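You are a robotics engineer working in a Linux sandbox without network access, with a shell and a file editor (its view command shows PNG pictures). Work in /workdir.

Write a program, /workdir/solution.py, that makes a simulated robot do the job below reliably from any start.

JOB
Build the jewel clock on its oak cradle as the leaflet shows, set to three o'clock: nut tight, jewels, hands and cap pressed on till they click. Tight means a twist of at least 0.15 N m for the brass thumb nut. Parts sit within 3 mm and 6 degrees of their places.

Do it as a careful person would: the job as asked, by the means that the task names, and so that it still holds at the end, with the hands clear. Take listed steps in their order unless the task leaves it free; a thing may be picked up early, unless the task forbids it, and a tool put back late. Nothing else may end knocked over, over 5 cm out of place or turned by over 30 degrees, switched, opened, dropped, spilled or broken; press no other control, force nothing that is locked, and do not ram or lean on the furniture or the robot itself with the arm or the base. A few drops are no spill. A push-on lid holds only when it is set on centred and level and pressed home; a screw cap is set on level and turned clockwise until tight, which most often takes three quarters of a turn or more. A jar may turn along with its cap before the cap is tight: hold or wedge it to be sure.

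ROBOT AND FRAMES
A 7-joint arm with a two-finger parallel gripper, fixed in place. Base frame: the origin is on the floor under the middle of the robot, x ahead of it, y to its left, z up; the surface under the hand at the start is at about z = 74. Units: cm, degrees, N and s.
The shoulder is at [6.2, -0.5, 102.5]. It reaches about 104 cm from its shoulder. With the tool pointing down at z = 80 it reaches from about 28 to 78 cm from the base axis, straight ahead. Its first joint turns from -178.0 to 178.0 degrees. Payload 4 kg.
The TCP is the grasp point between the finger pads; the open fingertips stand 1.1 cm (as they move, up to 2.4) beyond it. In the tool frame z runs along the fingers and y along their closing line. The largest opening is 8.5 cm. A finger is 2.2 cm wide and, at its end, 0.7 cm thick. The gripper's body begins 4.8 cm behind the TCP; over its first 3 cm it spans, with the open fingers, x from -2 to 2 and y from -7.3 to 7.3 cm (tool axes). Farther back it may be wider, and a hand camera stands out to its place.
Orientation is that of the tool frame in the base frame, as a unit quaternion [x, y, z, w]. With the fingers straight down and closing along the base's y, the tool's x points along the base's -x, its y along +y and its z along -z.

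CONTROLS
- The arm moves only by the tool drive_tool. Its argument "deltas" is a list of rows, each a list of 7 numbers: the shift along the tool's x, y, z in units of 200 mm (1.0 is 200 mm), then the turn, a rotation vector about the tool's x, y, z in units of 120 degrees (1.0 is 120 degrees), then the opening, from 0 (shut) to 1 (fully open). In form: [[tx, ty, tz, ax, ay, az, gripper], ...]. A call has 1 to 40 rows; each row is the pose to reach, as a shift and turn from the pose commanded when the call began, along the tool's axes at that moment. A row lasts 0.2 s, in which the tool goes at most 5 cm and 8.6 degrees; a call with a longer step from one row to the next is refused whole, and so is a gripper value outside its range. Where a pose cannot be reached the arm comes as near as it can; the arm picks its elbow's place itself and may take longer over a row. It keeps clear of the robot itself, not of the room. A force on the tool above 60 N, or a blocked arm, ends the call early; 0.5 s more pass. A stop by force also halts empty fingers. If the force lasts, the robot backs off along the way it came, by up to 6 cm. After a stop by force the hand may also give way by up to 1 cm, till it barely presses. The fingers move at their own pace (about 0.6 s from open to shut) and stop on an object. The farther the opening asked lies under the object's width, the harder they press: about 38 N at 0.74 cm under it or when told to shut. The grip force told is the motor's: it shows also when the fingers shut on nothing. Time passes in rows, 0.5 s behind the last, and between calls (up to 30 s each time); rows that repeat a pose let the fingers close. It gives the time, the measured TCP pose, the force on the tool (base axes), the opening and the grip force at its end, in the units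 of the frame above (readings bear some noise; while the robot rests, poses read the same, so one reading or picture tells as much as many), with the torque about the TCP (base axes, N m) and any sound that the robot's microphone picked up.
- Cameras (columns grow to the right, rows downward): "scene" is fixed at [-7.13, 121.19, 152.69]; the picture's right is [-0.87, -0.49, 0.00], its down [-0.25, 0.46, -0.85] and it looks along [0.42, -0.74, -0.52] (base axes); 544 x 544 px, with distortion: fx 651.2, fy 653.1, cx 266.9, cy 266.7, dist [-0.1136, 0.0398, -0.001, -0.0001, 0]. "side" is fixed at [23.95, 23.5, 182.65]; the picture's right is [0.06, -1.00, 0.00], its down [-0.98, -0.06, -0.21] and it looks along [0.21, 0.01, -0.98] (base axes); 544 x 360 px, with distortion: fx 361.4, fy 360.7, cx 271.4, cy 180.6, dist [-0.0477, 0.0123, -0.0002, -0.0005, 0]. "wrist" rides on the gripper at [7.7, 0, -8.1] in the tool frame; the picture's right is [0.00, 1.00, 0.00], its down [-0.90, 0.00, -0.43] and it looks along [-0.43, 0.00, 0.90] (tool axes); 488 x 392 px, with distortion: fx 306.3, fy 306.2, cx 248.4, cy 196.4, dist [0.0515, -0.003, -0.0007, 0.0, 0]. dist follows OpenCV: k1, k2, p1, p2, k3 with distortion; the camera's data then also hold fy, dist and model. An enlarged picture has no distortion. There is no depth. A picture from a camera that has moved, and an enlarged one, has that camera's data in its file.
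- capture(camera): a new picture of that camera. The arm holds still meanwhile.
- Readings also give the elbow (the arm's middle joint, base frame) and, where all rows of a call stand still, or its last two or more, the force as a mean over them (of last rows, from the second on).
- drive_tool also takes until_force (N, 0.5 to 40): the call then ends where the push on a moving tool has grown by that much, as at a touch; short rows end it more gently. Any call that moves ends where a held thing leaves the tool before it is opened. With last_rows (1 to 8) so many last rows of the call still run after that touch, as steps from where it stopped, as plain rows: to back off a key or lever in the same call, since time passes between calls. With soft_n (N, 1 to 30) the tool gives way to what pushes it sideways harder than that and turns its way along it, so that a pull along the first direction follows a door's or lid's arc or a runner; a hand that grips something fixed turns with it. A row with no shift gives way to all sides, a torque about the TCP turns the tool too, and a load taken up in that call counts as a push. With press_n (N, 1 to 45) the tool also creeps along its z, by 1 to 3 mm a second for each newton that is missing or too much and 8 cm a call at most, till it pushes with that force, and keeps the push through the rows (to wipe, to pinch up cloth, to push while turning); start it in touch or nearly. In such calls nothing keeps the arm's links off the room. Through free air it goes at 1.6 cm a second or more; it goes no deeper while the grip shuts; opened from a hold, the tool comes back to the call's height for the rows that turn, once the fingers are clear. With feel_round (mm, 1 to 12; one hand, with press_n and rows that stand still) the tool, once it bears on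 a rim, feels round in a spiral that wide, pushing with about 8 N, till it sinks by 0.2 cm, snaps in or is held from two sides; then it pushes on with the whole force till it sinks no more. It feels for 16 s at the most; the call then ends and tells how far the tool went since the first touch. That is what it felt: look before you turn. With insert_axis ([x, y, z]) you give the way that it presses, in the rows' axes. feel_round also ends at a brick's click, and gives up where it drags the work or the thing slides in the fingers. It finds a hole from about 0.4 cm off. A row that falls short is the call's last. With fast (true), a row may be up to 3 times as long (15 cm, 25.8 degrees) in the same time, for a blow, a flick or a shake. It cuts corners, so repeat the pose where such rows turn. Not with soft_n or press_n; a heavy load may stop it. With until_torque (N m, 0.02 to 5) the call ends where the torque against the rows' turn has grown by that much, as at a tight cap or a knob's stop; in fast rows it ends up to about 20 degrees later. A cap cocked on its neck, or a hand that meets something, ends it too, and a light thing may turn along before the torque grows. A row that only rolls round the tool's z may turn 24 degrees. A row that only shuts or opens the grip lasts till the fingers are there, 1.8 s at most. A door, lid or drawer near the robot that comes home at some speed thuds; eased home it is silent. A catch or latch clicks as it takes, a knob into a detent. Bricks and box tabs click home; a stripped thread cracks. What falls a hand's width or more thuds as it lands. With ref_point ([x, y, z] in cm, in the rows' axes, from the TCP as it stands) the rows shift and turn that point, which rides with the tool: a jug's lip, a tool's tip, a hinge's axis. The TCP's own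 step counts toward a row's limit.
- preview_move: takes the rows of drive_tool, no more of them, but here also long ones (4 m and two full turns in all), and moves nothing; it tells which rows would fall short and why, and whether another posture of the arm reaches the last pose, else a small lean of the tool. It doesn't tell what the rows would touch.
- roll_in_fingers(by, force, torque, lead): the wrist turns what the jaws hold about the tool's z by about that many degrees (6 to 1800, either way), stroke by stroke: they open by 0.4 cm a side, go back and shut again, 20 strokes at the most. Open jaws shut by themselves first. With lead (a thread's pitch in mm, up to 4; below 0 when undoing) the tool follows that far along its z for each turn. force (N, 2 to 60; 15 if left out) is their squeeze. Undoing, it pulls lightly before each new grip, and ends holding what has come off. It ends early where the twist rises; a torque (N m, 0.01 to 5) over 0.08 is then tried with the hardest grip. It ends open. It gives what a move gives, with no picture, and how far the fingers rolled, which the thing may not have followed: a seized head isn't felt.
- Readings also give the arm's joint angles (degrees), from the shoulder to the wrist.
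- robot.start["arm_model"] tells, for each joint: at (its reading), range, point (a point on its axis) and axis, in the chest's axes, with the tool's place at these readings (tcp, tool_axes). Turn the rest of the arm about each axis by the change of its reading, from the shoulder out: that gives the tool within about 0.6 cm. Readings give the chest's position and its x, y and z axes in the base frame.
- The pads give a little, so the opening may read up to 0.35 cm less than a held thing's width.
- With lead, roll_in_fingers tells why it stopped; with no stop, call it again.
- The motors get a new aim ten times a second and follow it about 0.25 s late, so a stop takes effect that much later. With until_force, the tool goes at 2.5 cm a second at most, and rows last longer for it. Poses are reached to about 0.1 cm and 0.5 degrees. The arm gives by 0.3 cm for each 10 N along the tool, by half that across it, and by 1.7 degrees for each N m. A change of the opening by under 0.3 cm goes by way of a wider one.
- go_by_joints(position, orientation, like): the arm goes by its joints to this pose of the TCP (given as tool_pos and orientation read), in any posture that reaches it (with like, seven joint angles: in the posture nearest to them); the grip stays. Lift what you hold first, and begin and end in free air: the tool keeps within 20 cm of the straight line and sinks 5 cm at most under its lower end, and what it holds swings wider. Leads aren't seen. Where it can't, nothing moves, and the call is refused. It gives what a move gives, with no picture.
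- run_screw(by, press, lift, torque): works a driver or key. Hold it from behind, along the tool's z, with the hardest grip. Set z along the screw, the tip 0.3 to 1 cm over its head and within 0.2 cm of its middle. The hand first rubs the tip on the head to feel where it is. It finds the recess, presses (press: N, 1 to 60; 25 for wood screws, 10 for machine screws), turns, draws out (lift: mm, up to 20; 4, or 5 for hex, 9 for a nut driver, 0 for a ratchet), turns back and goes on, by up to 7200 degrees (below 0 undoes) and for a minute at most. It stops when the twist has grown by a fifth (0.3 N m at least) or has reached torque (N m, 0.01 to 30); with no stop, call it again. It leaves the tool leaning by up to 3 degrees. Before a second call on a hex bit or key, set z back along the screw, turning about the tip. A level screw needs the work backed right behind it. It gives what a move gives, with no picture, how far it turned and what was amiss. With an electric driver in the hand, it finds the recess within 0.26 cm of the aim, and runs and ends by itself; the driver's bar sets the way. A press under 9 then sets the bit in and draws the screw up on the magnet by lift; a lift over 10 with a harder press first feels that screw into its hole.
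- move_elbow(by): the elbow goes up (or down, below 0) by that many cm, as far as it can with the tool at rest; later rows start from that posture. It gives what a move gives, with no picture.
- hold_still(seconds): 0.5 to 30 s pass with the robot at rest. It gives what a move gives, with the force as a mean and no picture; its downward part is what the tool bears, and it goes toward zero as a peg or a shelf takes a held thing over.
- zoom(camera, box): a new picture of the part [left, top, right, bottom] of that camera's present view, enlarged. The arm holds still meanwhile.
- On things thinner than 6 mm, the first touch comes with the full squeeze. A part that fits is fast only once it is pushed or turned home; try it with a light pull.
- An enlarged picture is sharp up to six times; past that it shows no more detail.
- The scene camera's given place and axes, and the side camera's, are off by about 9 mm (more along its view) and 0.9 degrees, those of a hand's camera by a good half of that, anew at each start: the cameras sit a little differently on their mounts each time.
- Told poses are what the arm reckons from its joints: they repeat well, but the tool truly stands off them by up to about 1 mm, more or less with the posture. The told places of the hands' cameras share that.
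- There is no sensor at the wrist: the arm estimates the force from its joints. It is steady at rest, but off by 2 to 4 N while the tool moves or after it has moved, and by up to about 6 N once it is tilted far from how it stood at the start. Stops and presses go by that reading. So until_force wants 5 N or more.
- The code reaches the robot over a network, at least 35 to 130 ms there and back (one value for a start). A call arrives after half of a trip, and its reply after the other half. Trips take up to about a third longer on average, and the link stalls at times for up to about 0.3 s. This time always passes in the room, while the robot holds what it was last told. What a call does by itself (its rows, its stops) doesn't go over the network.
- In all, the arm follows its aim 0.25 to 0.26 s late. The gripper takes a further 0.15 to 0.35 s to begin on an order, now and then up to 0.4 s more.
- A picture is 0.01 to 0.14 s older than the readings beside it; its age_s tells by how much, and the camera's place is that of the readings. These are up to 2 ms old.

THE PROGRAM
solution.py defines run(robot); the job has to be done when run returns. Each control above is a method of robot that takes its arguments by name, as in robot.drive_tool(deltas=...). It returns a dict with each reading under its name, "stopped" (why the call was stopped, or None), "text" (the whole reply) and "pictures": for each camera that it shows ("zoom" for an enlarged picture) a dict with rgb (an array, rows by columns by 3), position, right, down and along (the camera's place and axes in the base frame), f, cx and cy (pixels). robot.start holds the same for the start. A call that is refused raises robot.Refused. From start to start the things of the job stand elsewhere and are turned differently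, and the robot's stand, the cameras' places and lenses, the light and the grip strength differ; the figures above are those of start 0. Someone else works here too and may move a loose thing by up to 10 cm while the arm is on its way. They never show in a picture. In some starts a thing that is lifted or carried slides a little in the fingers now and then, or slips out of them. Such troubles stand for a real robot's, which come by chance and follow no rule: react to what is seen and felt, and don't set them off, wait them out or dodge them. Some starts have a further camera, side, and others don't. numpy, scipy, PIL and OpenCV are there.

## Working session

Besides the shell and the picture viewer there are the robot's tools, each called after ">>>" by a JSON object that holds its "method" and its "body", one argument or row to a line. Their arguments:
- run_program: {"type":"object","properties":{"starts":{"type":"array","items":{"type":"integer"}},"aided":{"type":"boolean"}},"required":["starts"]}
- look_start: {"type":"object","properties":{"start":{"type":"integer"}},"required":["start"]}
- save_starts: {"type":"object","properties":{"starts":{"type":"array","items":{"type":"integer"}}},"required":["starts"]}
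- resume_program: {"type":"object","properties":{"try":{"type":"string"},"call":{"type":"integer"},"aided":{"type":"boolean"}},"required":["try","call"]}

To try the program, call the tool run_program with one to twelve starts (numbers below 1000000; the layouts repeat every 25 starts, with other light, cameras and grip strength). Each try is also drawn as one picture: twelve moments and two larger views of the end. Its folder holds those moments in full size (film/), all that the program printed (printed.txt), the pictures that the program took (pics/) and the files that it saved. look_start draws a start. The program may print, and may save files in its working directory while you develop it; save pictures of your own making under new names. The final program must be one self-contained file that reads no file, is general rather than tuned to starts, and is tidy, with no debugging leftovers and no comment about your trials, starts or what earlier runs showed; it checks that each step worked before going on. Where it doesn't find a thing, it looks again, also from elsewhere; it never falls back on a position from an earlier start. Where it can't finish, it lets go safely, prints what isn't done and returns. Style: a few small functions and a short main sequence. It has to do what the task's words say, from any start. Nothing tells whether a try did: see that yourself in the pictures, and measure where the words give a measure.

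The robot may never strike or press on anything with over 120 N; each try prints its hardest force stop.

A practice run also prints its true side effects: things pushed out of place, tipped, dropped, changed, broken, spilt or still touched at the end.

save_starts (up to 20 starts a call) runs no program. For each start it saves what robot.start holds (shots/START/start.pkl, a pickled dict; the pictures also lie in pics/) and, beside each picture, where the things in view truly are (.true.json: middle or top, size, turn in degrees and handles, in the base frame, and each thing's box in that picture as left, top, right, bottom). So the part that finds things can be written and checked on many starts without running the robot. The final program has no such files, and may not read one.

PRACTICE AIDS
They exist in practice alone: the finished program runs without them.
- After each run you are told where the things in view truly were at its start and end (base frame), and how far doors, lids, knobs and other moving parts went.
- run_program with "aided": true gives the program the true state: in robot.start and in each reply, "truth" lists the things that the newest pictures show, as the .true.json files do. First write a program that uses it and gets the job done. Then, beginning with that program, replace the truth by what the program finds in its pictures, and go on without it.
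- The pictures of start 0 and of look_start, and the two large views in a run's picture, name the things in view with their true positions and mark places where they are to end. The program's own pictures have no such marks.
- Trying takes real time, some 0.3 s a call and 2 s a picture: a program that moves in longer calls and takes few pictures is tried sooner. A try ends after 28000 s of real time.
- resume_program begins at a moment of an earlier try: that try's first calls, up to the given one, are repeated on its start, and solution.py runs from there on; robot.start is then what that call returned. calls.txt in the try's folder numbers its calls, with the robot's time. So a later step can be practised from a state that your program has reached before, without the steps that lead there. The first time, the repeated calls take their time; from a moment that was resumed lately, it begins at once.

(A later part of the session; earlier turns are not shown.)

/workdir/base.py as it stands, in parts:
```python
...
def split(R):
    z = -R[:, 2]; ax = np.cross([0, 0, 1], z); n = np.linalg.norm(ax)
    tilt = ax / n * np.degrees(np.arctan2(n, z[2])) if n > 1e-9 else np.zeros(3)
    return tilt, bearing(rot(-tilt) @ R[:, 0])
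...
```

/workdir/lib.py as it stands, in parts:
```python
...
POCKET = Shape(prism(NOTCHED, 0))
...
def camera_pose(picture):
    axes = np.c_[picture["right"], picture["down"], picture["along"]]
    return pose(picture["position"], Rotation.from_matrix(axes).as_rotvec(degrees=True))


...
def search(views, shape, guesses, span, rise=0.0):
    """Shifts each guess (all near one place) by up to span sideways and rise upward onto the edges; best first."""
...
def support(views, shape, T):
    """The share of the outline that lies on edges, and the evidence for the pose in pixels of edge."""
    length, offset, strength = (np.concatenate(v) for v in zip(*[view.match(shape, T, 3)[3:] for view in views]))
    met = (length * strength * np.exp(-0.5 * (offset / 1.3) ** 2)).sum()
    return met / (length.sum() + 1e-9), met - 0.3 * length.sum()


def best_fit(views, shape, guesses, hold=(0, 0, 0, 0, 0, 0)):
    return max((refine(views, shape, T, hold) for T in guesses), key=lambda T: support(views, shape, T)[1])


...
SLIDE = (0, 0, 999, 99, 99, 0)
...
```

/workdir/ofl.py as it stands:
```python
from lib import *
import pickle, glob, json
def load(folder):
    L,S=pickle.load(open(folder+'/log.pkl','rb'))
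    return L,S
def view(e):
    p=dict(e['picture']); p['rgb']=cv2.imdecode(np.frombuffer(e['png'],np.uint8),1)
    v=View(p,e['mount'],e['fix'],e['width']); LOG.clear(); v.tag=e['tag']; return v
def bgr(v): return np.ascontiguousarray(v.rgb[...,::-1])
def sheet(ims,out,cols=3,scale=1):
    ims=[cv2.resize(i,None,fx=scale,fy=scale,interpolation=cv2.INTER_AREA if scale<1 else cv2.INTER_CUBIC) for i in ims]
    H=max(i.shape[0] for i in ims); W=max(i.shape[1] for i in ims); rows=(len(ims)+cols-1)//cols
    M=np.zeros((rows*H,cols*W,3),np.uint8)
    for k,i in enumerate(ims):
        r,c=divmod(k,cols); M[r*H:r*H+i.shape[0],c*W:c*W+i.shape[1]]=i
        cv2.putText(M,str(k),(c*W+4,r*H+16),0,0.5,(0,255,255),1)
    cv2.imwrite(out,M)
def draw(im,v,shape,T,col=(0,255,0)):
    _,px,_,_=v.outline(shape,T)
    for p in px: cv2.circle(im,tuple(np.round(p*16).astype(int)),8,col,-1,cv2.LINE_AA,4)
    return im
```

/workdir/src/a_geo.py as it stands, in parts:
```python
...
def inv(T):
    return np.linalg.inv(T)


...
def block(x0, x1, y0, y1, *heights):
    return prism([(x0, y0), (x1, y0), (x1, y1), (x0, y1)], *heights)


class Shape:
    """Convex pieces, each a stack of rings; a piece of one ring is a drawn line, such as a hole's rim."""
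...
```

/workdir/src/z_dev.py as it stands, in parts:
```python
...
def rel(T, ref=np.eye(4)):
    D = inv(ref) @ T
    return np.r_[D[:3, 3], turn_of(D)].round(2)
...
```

View /workdir/v/show1.png

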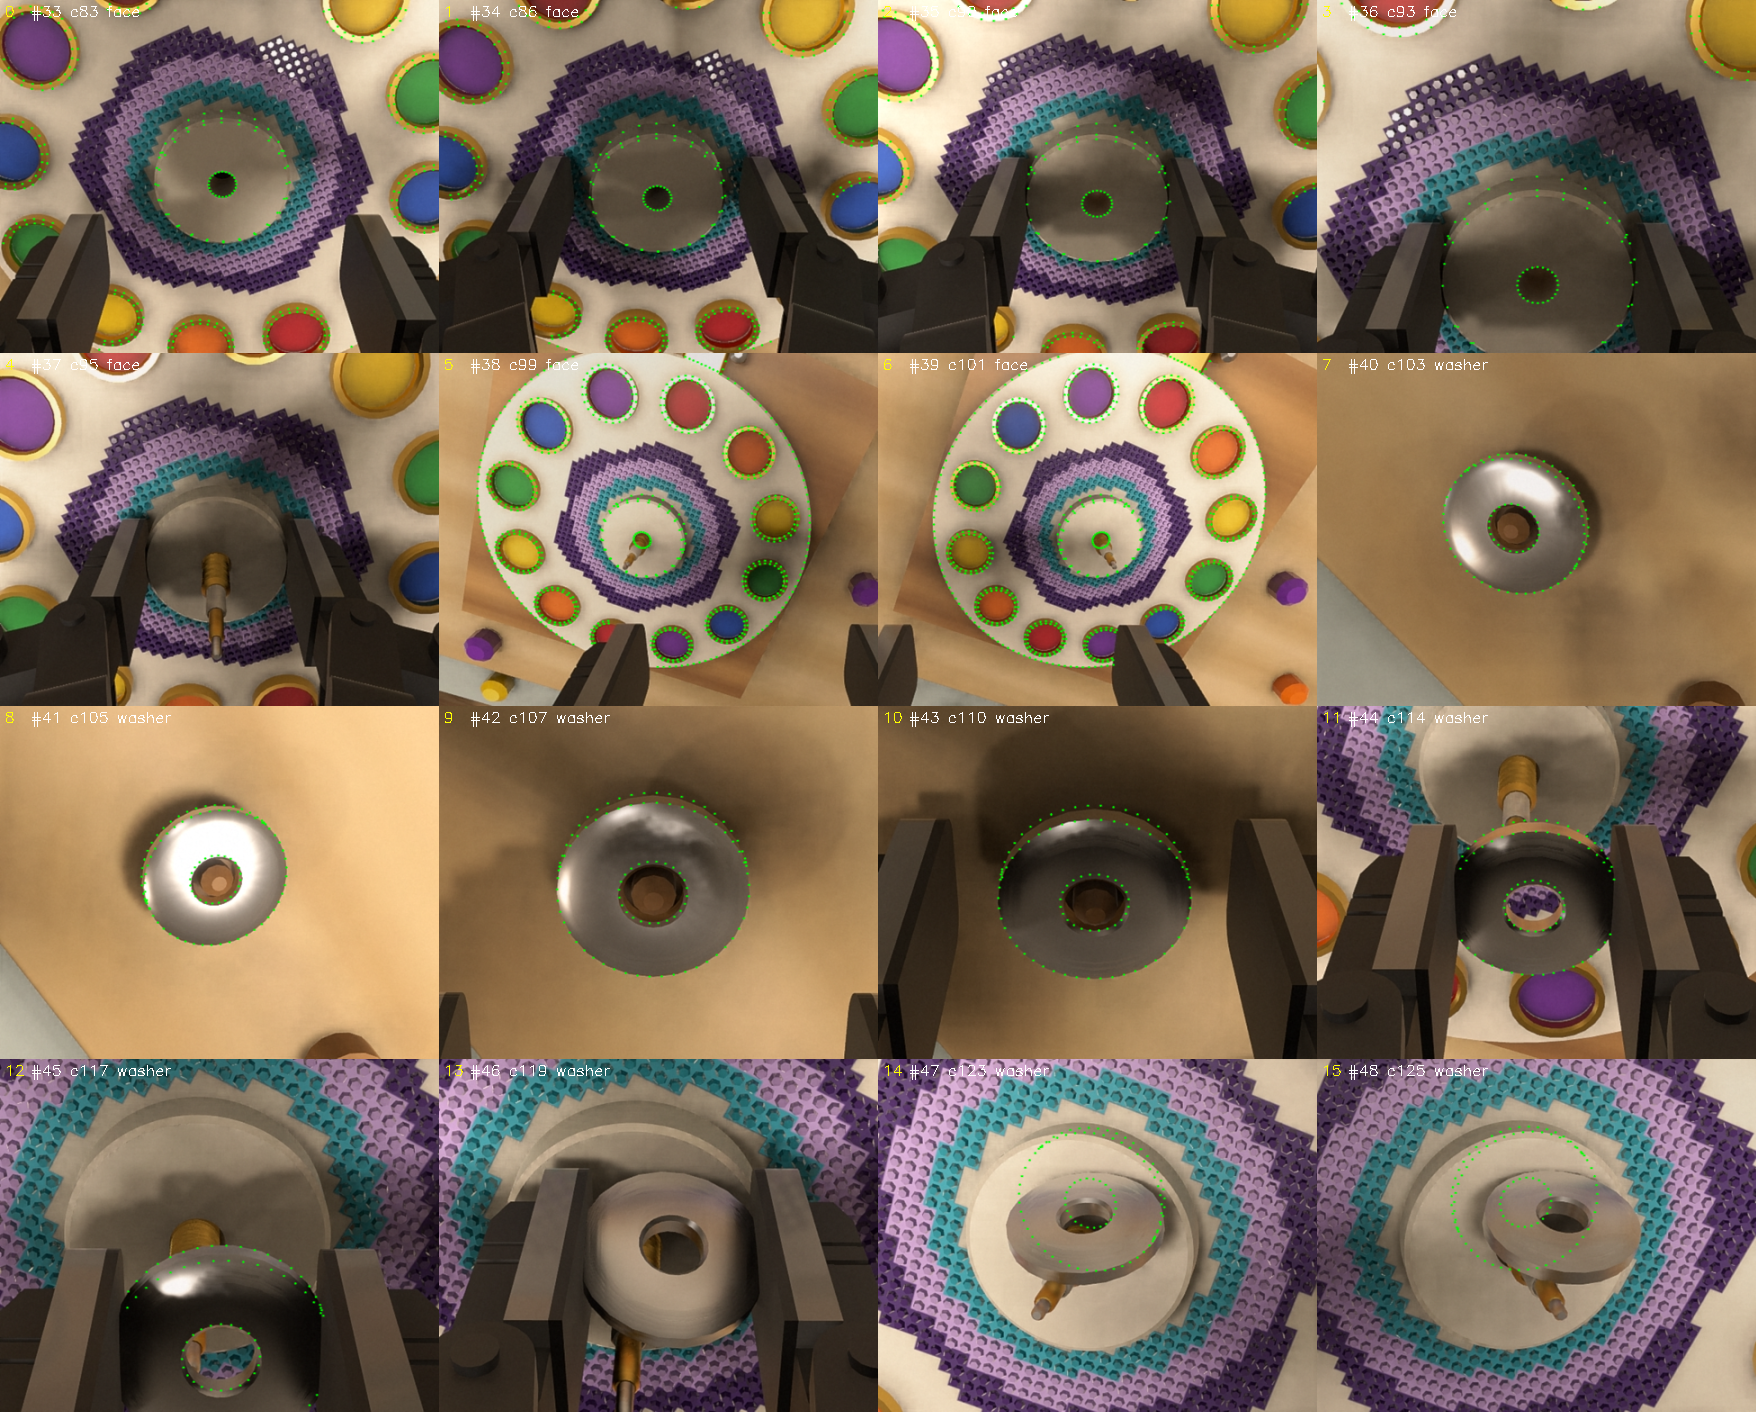

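View /workdir/v/show.png

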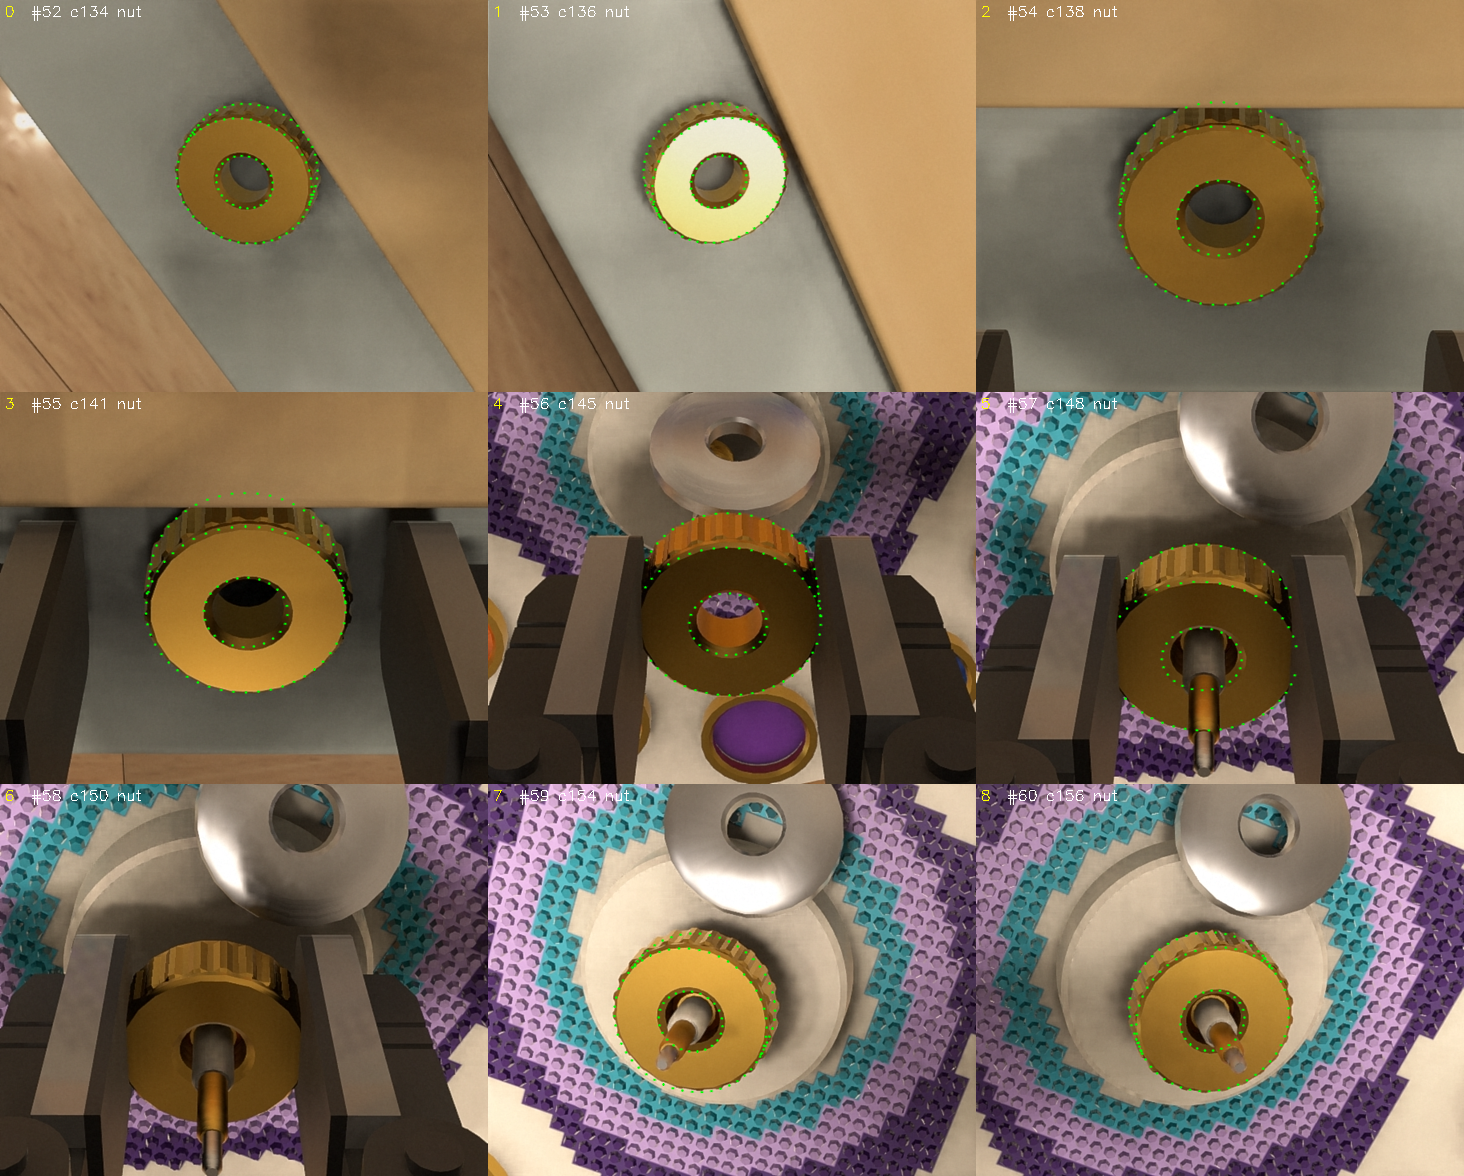

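```bash
cd /workdir && ls runs/013_start0 runs/013_start0/film; python3 - <<'E'
import json,glob
for f in sorted(glob.glob('shots/0/pics/*scene*true.json')):
    d=json.load(open(f))
    for t in (d if isinstance(d,list) else d.get('things',d)): print(str(t)[:230])
E
```

```text
runs/013_start0:
calls.txt
film
film.png
log.pkl
pics
printed.txt
solution.py

runs/013_start0/film:
00_0s.png
01_23s.png
02_33s.png
03_52s.png
04_62s.png
05_81s.png
06_96s.png
07_128s.png
08_148s.png
09_187s.png
10_211s.png
11_248s.png
{'name': 'black clock movement', 'centre': [47.7, 58.7, 78.5], 'size': [5.6, 7.2, 7.2], 'yaw': -95.0, 'tilt': 0, 'foot_top_z': [74.9, 82.1], 'box': [148, 372, 195, 420]}
{'name': 'red rubber ring', 'centre': [43.0, 44.0, 76.1], 'size': [2.4, 2.4, 0.4], 'yaw': -90.0, 'tilt': 0, 'foot_top_z': [75.9, 76.3], 'box': [230, 353, 243, 364]}
{'name': 'cream clock face', 'centre': [62.9, 42.0, 75.7], 'size': [18.0, 19.8, 1.6], 'yaw': 9.0, 'tilt': 0, 'foot_top_z': [74.9, 76.5], 'box': [114, 295, 204, 356]}
{'name': 'silver washer', 'centre': [43.0, 50.0, 76.1], 'size': [2.8, 2.8, 0.4], 'yaw': -90.0, 'tilt': 0, 'foot_top_z': [75.9, 76.3], 'box': [211, 372, 226, 384]}
{'name': 'brass thumb nut', 'centre': [37.1, 55.9, 74.4], 'size': [2.4, 2.4, 0.8], 'yaw': -55.0, 'tilt': 0, 'foot_top_z': [74.0, 74.8], 'box': [222, 410, 237, 423]}
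{'name': 'red jewel', 'centre': [63.4, -15.9, 75.7], 'size': [2.0, 2.0, 1.7], 'yaw': -130.0, 'tilt': 0, 'foot_top_z': [74.9, 76.6], 'box': [285, 204, 292, 212]}
{'name': 'orange jewel', 'centre': [47.7, -8.4, 75.7], 'size': [2.0, 2.0, 1.7], 'yaw': -103.0, 'tilt': 0, 'foot_top_z': [74.9, 76.6], 'box': [326, 230, 335, 239]}
{'name': 'yellow jewel', 'centre': [37.0, 27.2, 74.8], 'size': [2.0, 2.0, 1.7], 'yaw': -175.0, 'tilt': 0, 'foot_top_z': [74.0, 75.7], 'box': [301, 320, 310, 331]}
{'name': 'green jewel', 'centre': [69.9, -13.3, 75.7], 'size': [2.0, 2.0, 1.7], 'yaw': -29.0, 'tilt': 0, 'foot_top_z': [74.9, 76.6], 'box': [258, 203, 266, 210]}
{'name': 'blue jewel', 'centre': [59.5, -15.9, 75.7], 'size': [2.0, 2.0, 1.7], 'yaw': 106.0, 'tilt': 0, 'foot_top_z': [74.9, 76.6], 'box': [297, 207, 305, 216]}
{'name': 'purple jewel', 'centre': [41.3, 28.2, 75.7], 'size': [2.0, 2.0, 1.7], 'yaw': -153.0, 'tilt': 0, 'foot_top_z': [74.9, 76.6], 'box': [280, 314, 290, 325]}
{'name': 'red jewel', 'centre': [55.0, -17.2, 75.7], 'size': [2.0, 2.0, 1.7], 'yaw': 173.0, 'tilt': 0, 'foot_top_z': [74.9, 76.6], 'box': [315, 210, 323, 217]}
{'name': 'orange jewel', 'centre': [48.3, 0.4, 75.7], 'size': [2.0, 2.0, 1.7], 'yaw': -13.0, 'tilt': 0, 'foot_top_z': [74.9, 76.6], 'box': [309, 245, 317, 254]}
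{'name': 'yellow jewel', 'centre': [35.7, 16.4, 74.8], 'size': [2.0, 2.0, 1.7], 'yaw': 34.0, 'tilt': 0, 'foot_top_z': [74.0, 75.7], 'box': [329, 296, 339, 306]}
{'name': 'green jewel', 'centre': [35.5, 22.2, 74.8], 'size': [2.0, 2.0, 1.7], 'yaw': -125.0, 'tilt': 180, 'foot_top_z': [74.0, 75.7], 'box': [318, 309, 328, 319]}
{'name': 'blue jewel', 'centre': [35.8, -1.5, 74.8], 'size': [2.0, 2.0, 1.7], 'yaw': 3.0, 'tilt': 0, 'foot_top_z': [74.0, 75.7], 'box': [360, 257, 370, 268]}
```

```bash
cd /workdir && python3 - <<'E'
from ofl import *
L,S=load('runs/013_start0')
C=S['ck'][31]['bench']['cradle']; print(rel(C))
for n in (20,21,29,30,38,39):
    e=L[n]; v=view(e)
    if n<31:
        T=best_fit([v],POCKET,search([v],POCKET,[C],0.8)[:3],SLIDE); print(n,'pocket',rel(T,C),support([v],POCKET,T))
    else:
        P=Shape(block(-9.2, 11.2, -9.2, 9.2, 0))
        T=best_fit([v],P,search([v],P,[C],0.8)[:3],SLIDE); print(n,'cradle',rel(T,C),support([v],P,T))
for c in S['calls']:
    if c[0] in (68,70,92,94,147,149): print(c, '\n')
E
```

```text
[54.5  19.64 77.49  0.    0.    0.06]
20 pocket [-0.01  0.01  0.    0.    0.    0.  ] (np.float64(0.960318426211525), np.float64(574.0832243746102))
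21 pocket [ 0.01  0.02  0.   -0.    0.    0.05] (np.float64(0.9652806082561891), np.float64(586.2863117009529))
29 pocket [-0.26  0.31  0.    0.    0.    0.16] (np.float64(0.8906895443167873), np.float64(648.0177562972424))
30 pocket [-0.26  0.37  0.   -0.    0.    0.16] (np.float64(0.9221060884184399), np.float64(693.5084092054186))
38 cradle [-0.24  0.36  0.    0.    0.    0.05] (np.float64(0.6894657679062774), np.float64(361.96543401517727))
39 cradle [-0.24  0.41  0.   -0.   -0.    0.08] (np.float64(0.6740496139576998), np.float64(307.7827763561249))
(68, 'drive_tool', {'until_force': 8}, "clock: 96.3\ntool_pos: [54.41, 20.09, 79.85]\norientation: [0.973, 0.192, 0.025, 0.124]\nforce: [0.0, 0.5, 0.4]\nwrist_torque: [0.05, 0.02, 0.09]\ngrip_width: 2.4\ngripper_force: 10.3\njoint angles: [30.8, 46.1, 0.0, 87.8, 18.9, 49.7, -21.3]\nelbow: [32.3, 15.11, 131.58]\njoints allow a turn about the tool's z of: [210.0, -230.0]\nchest position: [-0.0, -0.0, 102.49]\nchest axes: [[1.0, 0.0, 0.0], [0.0, 1.0, 0.0], [0.0, 0.0, 1.0]]\nstopped in row 24: the force on the tool changed by as much as was asked; the commanded pose now lies on the row's line, as far along as the tool got") 

(70, 'drive_tool', {'press_n': 10, 'feel_round': 3, 'insert_axis': [-0.0010344199745097662, -0.2510059083988093, 0.967985001910776]}, "clock: 113.6\ntool_pos: [53.94, 20.4, 79.83]\norientation: [0.975, 0.181, 0.029, 0.126]\nforce: [5.1, -1.7, 9.8]\nmean force: [1.35, -2.47, 6.82]\nwrist_torque: [0.05, 0.21, -0.05]\ngrip_width: 2.35\ngripper_force: 10.2\njoint angles: [32.2, 45.9, 1.0, 88.5, 18.7, 49.3, -23.1]\nelbow: [31.91, 15.6, 131.8]\njoints allow a turn about the tool's z of: [210.0, -230.0]\nthe tool went since the first touch: [-0.46, 0.31, 0.01]\nchest position: [-0.01, -0.01, 102.49]\nchest axes: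 [[1.0, 0.0, 0.0001], [0.0, 1.0, 0.0001], [-0.0001, -0.0001, 1.0]]") 

(92, 'drive_tool', {'until_force': 8}, "clock: 140.9\ntool_pos: [54.61, 19.65, 85.76]\norientation: [0.978, -0.202, 0.042, 0.01]\nforce: [0.7, -1.1, -1.6]\nwrist_torque: [0.28, 0.32, -0.13]\ngrip_width: 4.35\ngripper_force: 36.9\njoint angles: [28.3, 37.7, 6.9, 90.1, -0.8, 49.2, -45.8]\nelbow: [28.91, 11.69, 135.7]\njoints allow a turn about the tool's z of: [180.0, -270.0]\nchest position: [-0.0, -0.0, 102.49]\nchest axes: [[1.0, 0.0, 0.0], [0.0, 1.0, 0.0], [0.0, 0.0, 1.0]]\nstopped in row 5: the force on the tool changed by as much as was asked; the commanded pose now lies on the row's line, as far along as the tool got") 

(94, 'drive_tool', {'press_n': 10, 'feel_round': 3, 'insert_axis': [-0.08626515284961649, -0.002594199881499521, 0.9962688359729052]}, "clock: 148.1\ntool_pos: [54.35, 19.86, 80.51]\norientation: [0.981, -0.192, 0.043, 0.009]\nforce: [3.7, 1.2, -1.5]\nmean force: [0.25, 0.35, 3.0]\nwrist_torque: [-0.16, 0.64, -0.05]\ngrip_width: 4.35\ngripper_force: 37.0\njoint angles: [28.3, 42.1, 6.3, 93.2, -0.9, 41.4, -45.2]\nelbow: [31.21, 12.9, 133.6]\njoints allow a turn about the tool's z of: [180.0, -270.0]\nthe tool went since the first touch: [-0.26, 0.21, -5.22]\nchest position: [-0.0, -0.0, 102.49]\nchest axes: [[1.0, 0.0, 0.0], [0.0, 1.0, 0.0], [0.0, 0.0, 1.0]]\nstopped in row 3: it sank and bears again, or is held from two sides; the commanded pose is now the measured one") 

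(147, 'drive_tool', {'until_force': 8}, "clock: 224.9\ntool_pos: [54.61, 19.84, 82.53]\norientation: [0.975, 0.222, -0.027, -0.007]\nforce: [1.8, 3.6, 1.5]\nwrist_torque: [0.16, 0.2, 0.06]\ngrip_width: 2.24\ngripper_force: 29.5\njoint angles: [12.4, 45.4, -15.6, 83.3, 11.7, 55.9, -5.0]\nelbow: [35.29, 5.91, 132.11]\njoints allow a turn about the tool's z of: [220.0, -210.0]\nchest position: [-0.0, -0.0, 102.49]\nchest axes: [[1.0, 0.0, 0.0], [0.0, 1.0, 0.0], [0.0, 0.0, 1.0]]\nstopped in row 15: the force on the tool changed by as much as was asked; the commanded pose now lies on the row's line, as far along as the tool got") 

(149, 'drive_tool', {'press_n': 10, 'feel_round': 3, 'insert_axis': [0.04950798801223547, 0.025620398786034546, 0.9984450682381205]}, "clock: 242.2\ntool_pos: [54.51, 20.08, 82.2]\norientation: [0.973, 0.231, -0.029, 0.003]\nforce: [-0.9, -5.2, 4.3]\nmean force: [0.12, 0.33, 6.33]\nwrist_torque: [-0.14, 0.09, -0.16]\ngrip_width: 2.19\ngripper_force: 22.6\njoint angles: [14.0, 45.8, -14.6, 83.0, 12.3, 56.1, -5.2]\nelbow: [35.29, 6.72, 131.91]\njoints allow a turn about the tool's z of: [220.0, -210.0]\nthe tool went since the first touch: [-0.09, 0.26, -0.28]\nchest position: [-0.01, -0.02, 102.49]\nchest axes: [[1.0, 0.0, 0.0002], [0.0, 1.0, 0.0002], [-0.0002, -0.0002, 1.0]]") 
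```

```bash
cd /workdir && python3 - <<'E'
from ofl import *
L,S=load('runs/013_start0')
pic={e['call']:e for e in L}
for c in S['calls']:
    if 82<=c[0]<=90 or 106<=c[0]<=114:
        d=dict(l.split(': ',1) for l in c[3].split('\n') if ': ' in l)
        extra=''
        if c[0] in pic:
            e=pic[c[0]]; extra=rel(camera_pose(e['picture'])@inv(e['mount']))[:3], e['picture'].get('age_s')
        print(c[0],c[1],d.get('clock'),d.get('tool_pos'),d.get('force'),d.get('joint angles'),extra)
print(S['calls'][82][3])
E
sed -n 80,90p runs/013_start0/calls.txt | cut -c1-200
```

```text
82 drive_tool 128.4 [63.15, 41.44, 83.19] [1.2, 1.1, 1.6] [30.0, 65.0, -16.3, 38.3, 12.4, 73.9, 35.6] 
83 zoom None None None None (array([63.04, 41.4 , 82.87]), 0.019)
84 drive_tool 129.4 [62.83, 41.43, 79.84] [0.0, 0.5, 0.5] [29.6, 66.5, -16.3, 41.6, 12.4, 69.2, 35.4] 
85 drive_tool 130.8 [62.94, 41.4, 77.77] [-0.3, 0.1, 0.0] [29.6, 68.0, -16.1, 41.9, 12.5, 67.6, 35.5] 
86 zoom None None None None (array([63.  , 41.43, 77.76]), 0.033)
87 drive_tool 133.0 [62.93, 41.36, 77.94] [0.1, -0.2, 2.8] [29.5, 67.6, -16.1, 42.5, 12.6, 67.1, 35.5] 
88 drive_tool 134.2 [62.91, 41.44, 80.31] [0.4, 1.3, -1.3] [29.7, 66.3, -16.2, 40.9, 12.3, 70.0, 35.5] 
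89 drive_tool 138.4 [54.53, 19.64, 86.61] [1.0, 1.2, -2.1] [28.4, 36.9, 6.9, 89.7, -0.7, 50.3, -45.9] 
90 zoom None None None None (array([54.51, 19.7 , 86.65]), 0.035)
106 drive_tool 160.0 [43.0, 50.19, 82.99] [1.5, 0.4, -1.1] [47.2, 54.8, -14.1, 61.1, 12.3, 65.5, -0.7] 
107 zoom None None None None (array([43.05, 50.22, 82.99]), 0.016)
108 drive_tool 161.6 [42.93, 50.43, 80.0] [0.3, -0.9, 0.3] [47.6, 57.0, -13.5, 62.2, 12.7, 62.1, -1.3] 
109 drive_tool 163.2 [42.98, 50.36, 77.98] [1.4, -0.4, -0.7] [47.7, 58.5, -13.3, 62.9, 13.0, 59.9, -1.4] 
110 zoom None None None None (array([43.04, 50.39, 77.98]), 0.041)
111 drive_tool 165.2 [42.97, 50.37, 77.98] [0.6, 0.1, -0.9] [47.7, 58.5, -13.3, 62.9, 13.0, 59.9, -1.4] 
112 drive_tool 166.3 [42.93, 50.36, 80.44] [0.3, 1.5, -3.8] [47.6, 56.6, -13.6, 62.2, 12.6, 62.5, -1.2] 
113 drive_tool 169.1 [54.63, 19.74, 85.72] [0.9, 0.2, 1.2] [18.5, 40.0, -5.8, 85.5, 4.6, 54.8, -3.5] 
114 zoom None None None None (array([54.62, 19.74, 85.75]), 0.015)
1.86 times; it has an f, cx and cy of its own
80 124.6 s drive_tool
81 124.6 s zoom
82 128.4 s drive_tool
83 128.6 s zoom
84 129.4 s drive_tool
85 130.8 s drive_tool
86 130.9 s zoom
87 133.0 s drive_tool
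88 134.2 s drive_tool
89 138.4 s drive_tool
90 138.5 s zoom
```

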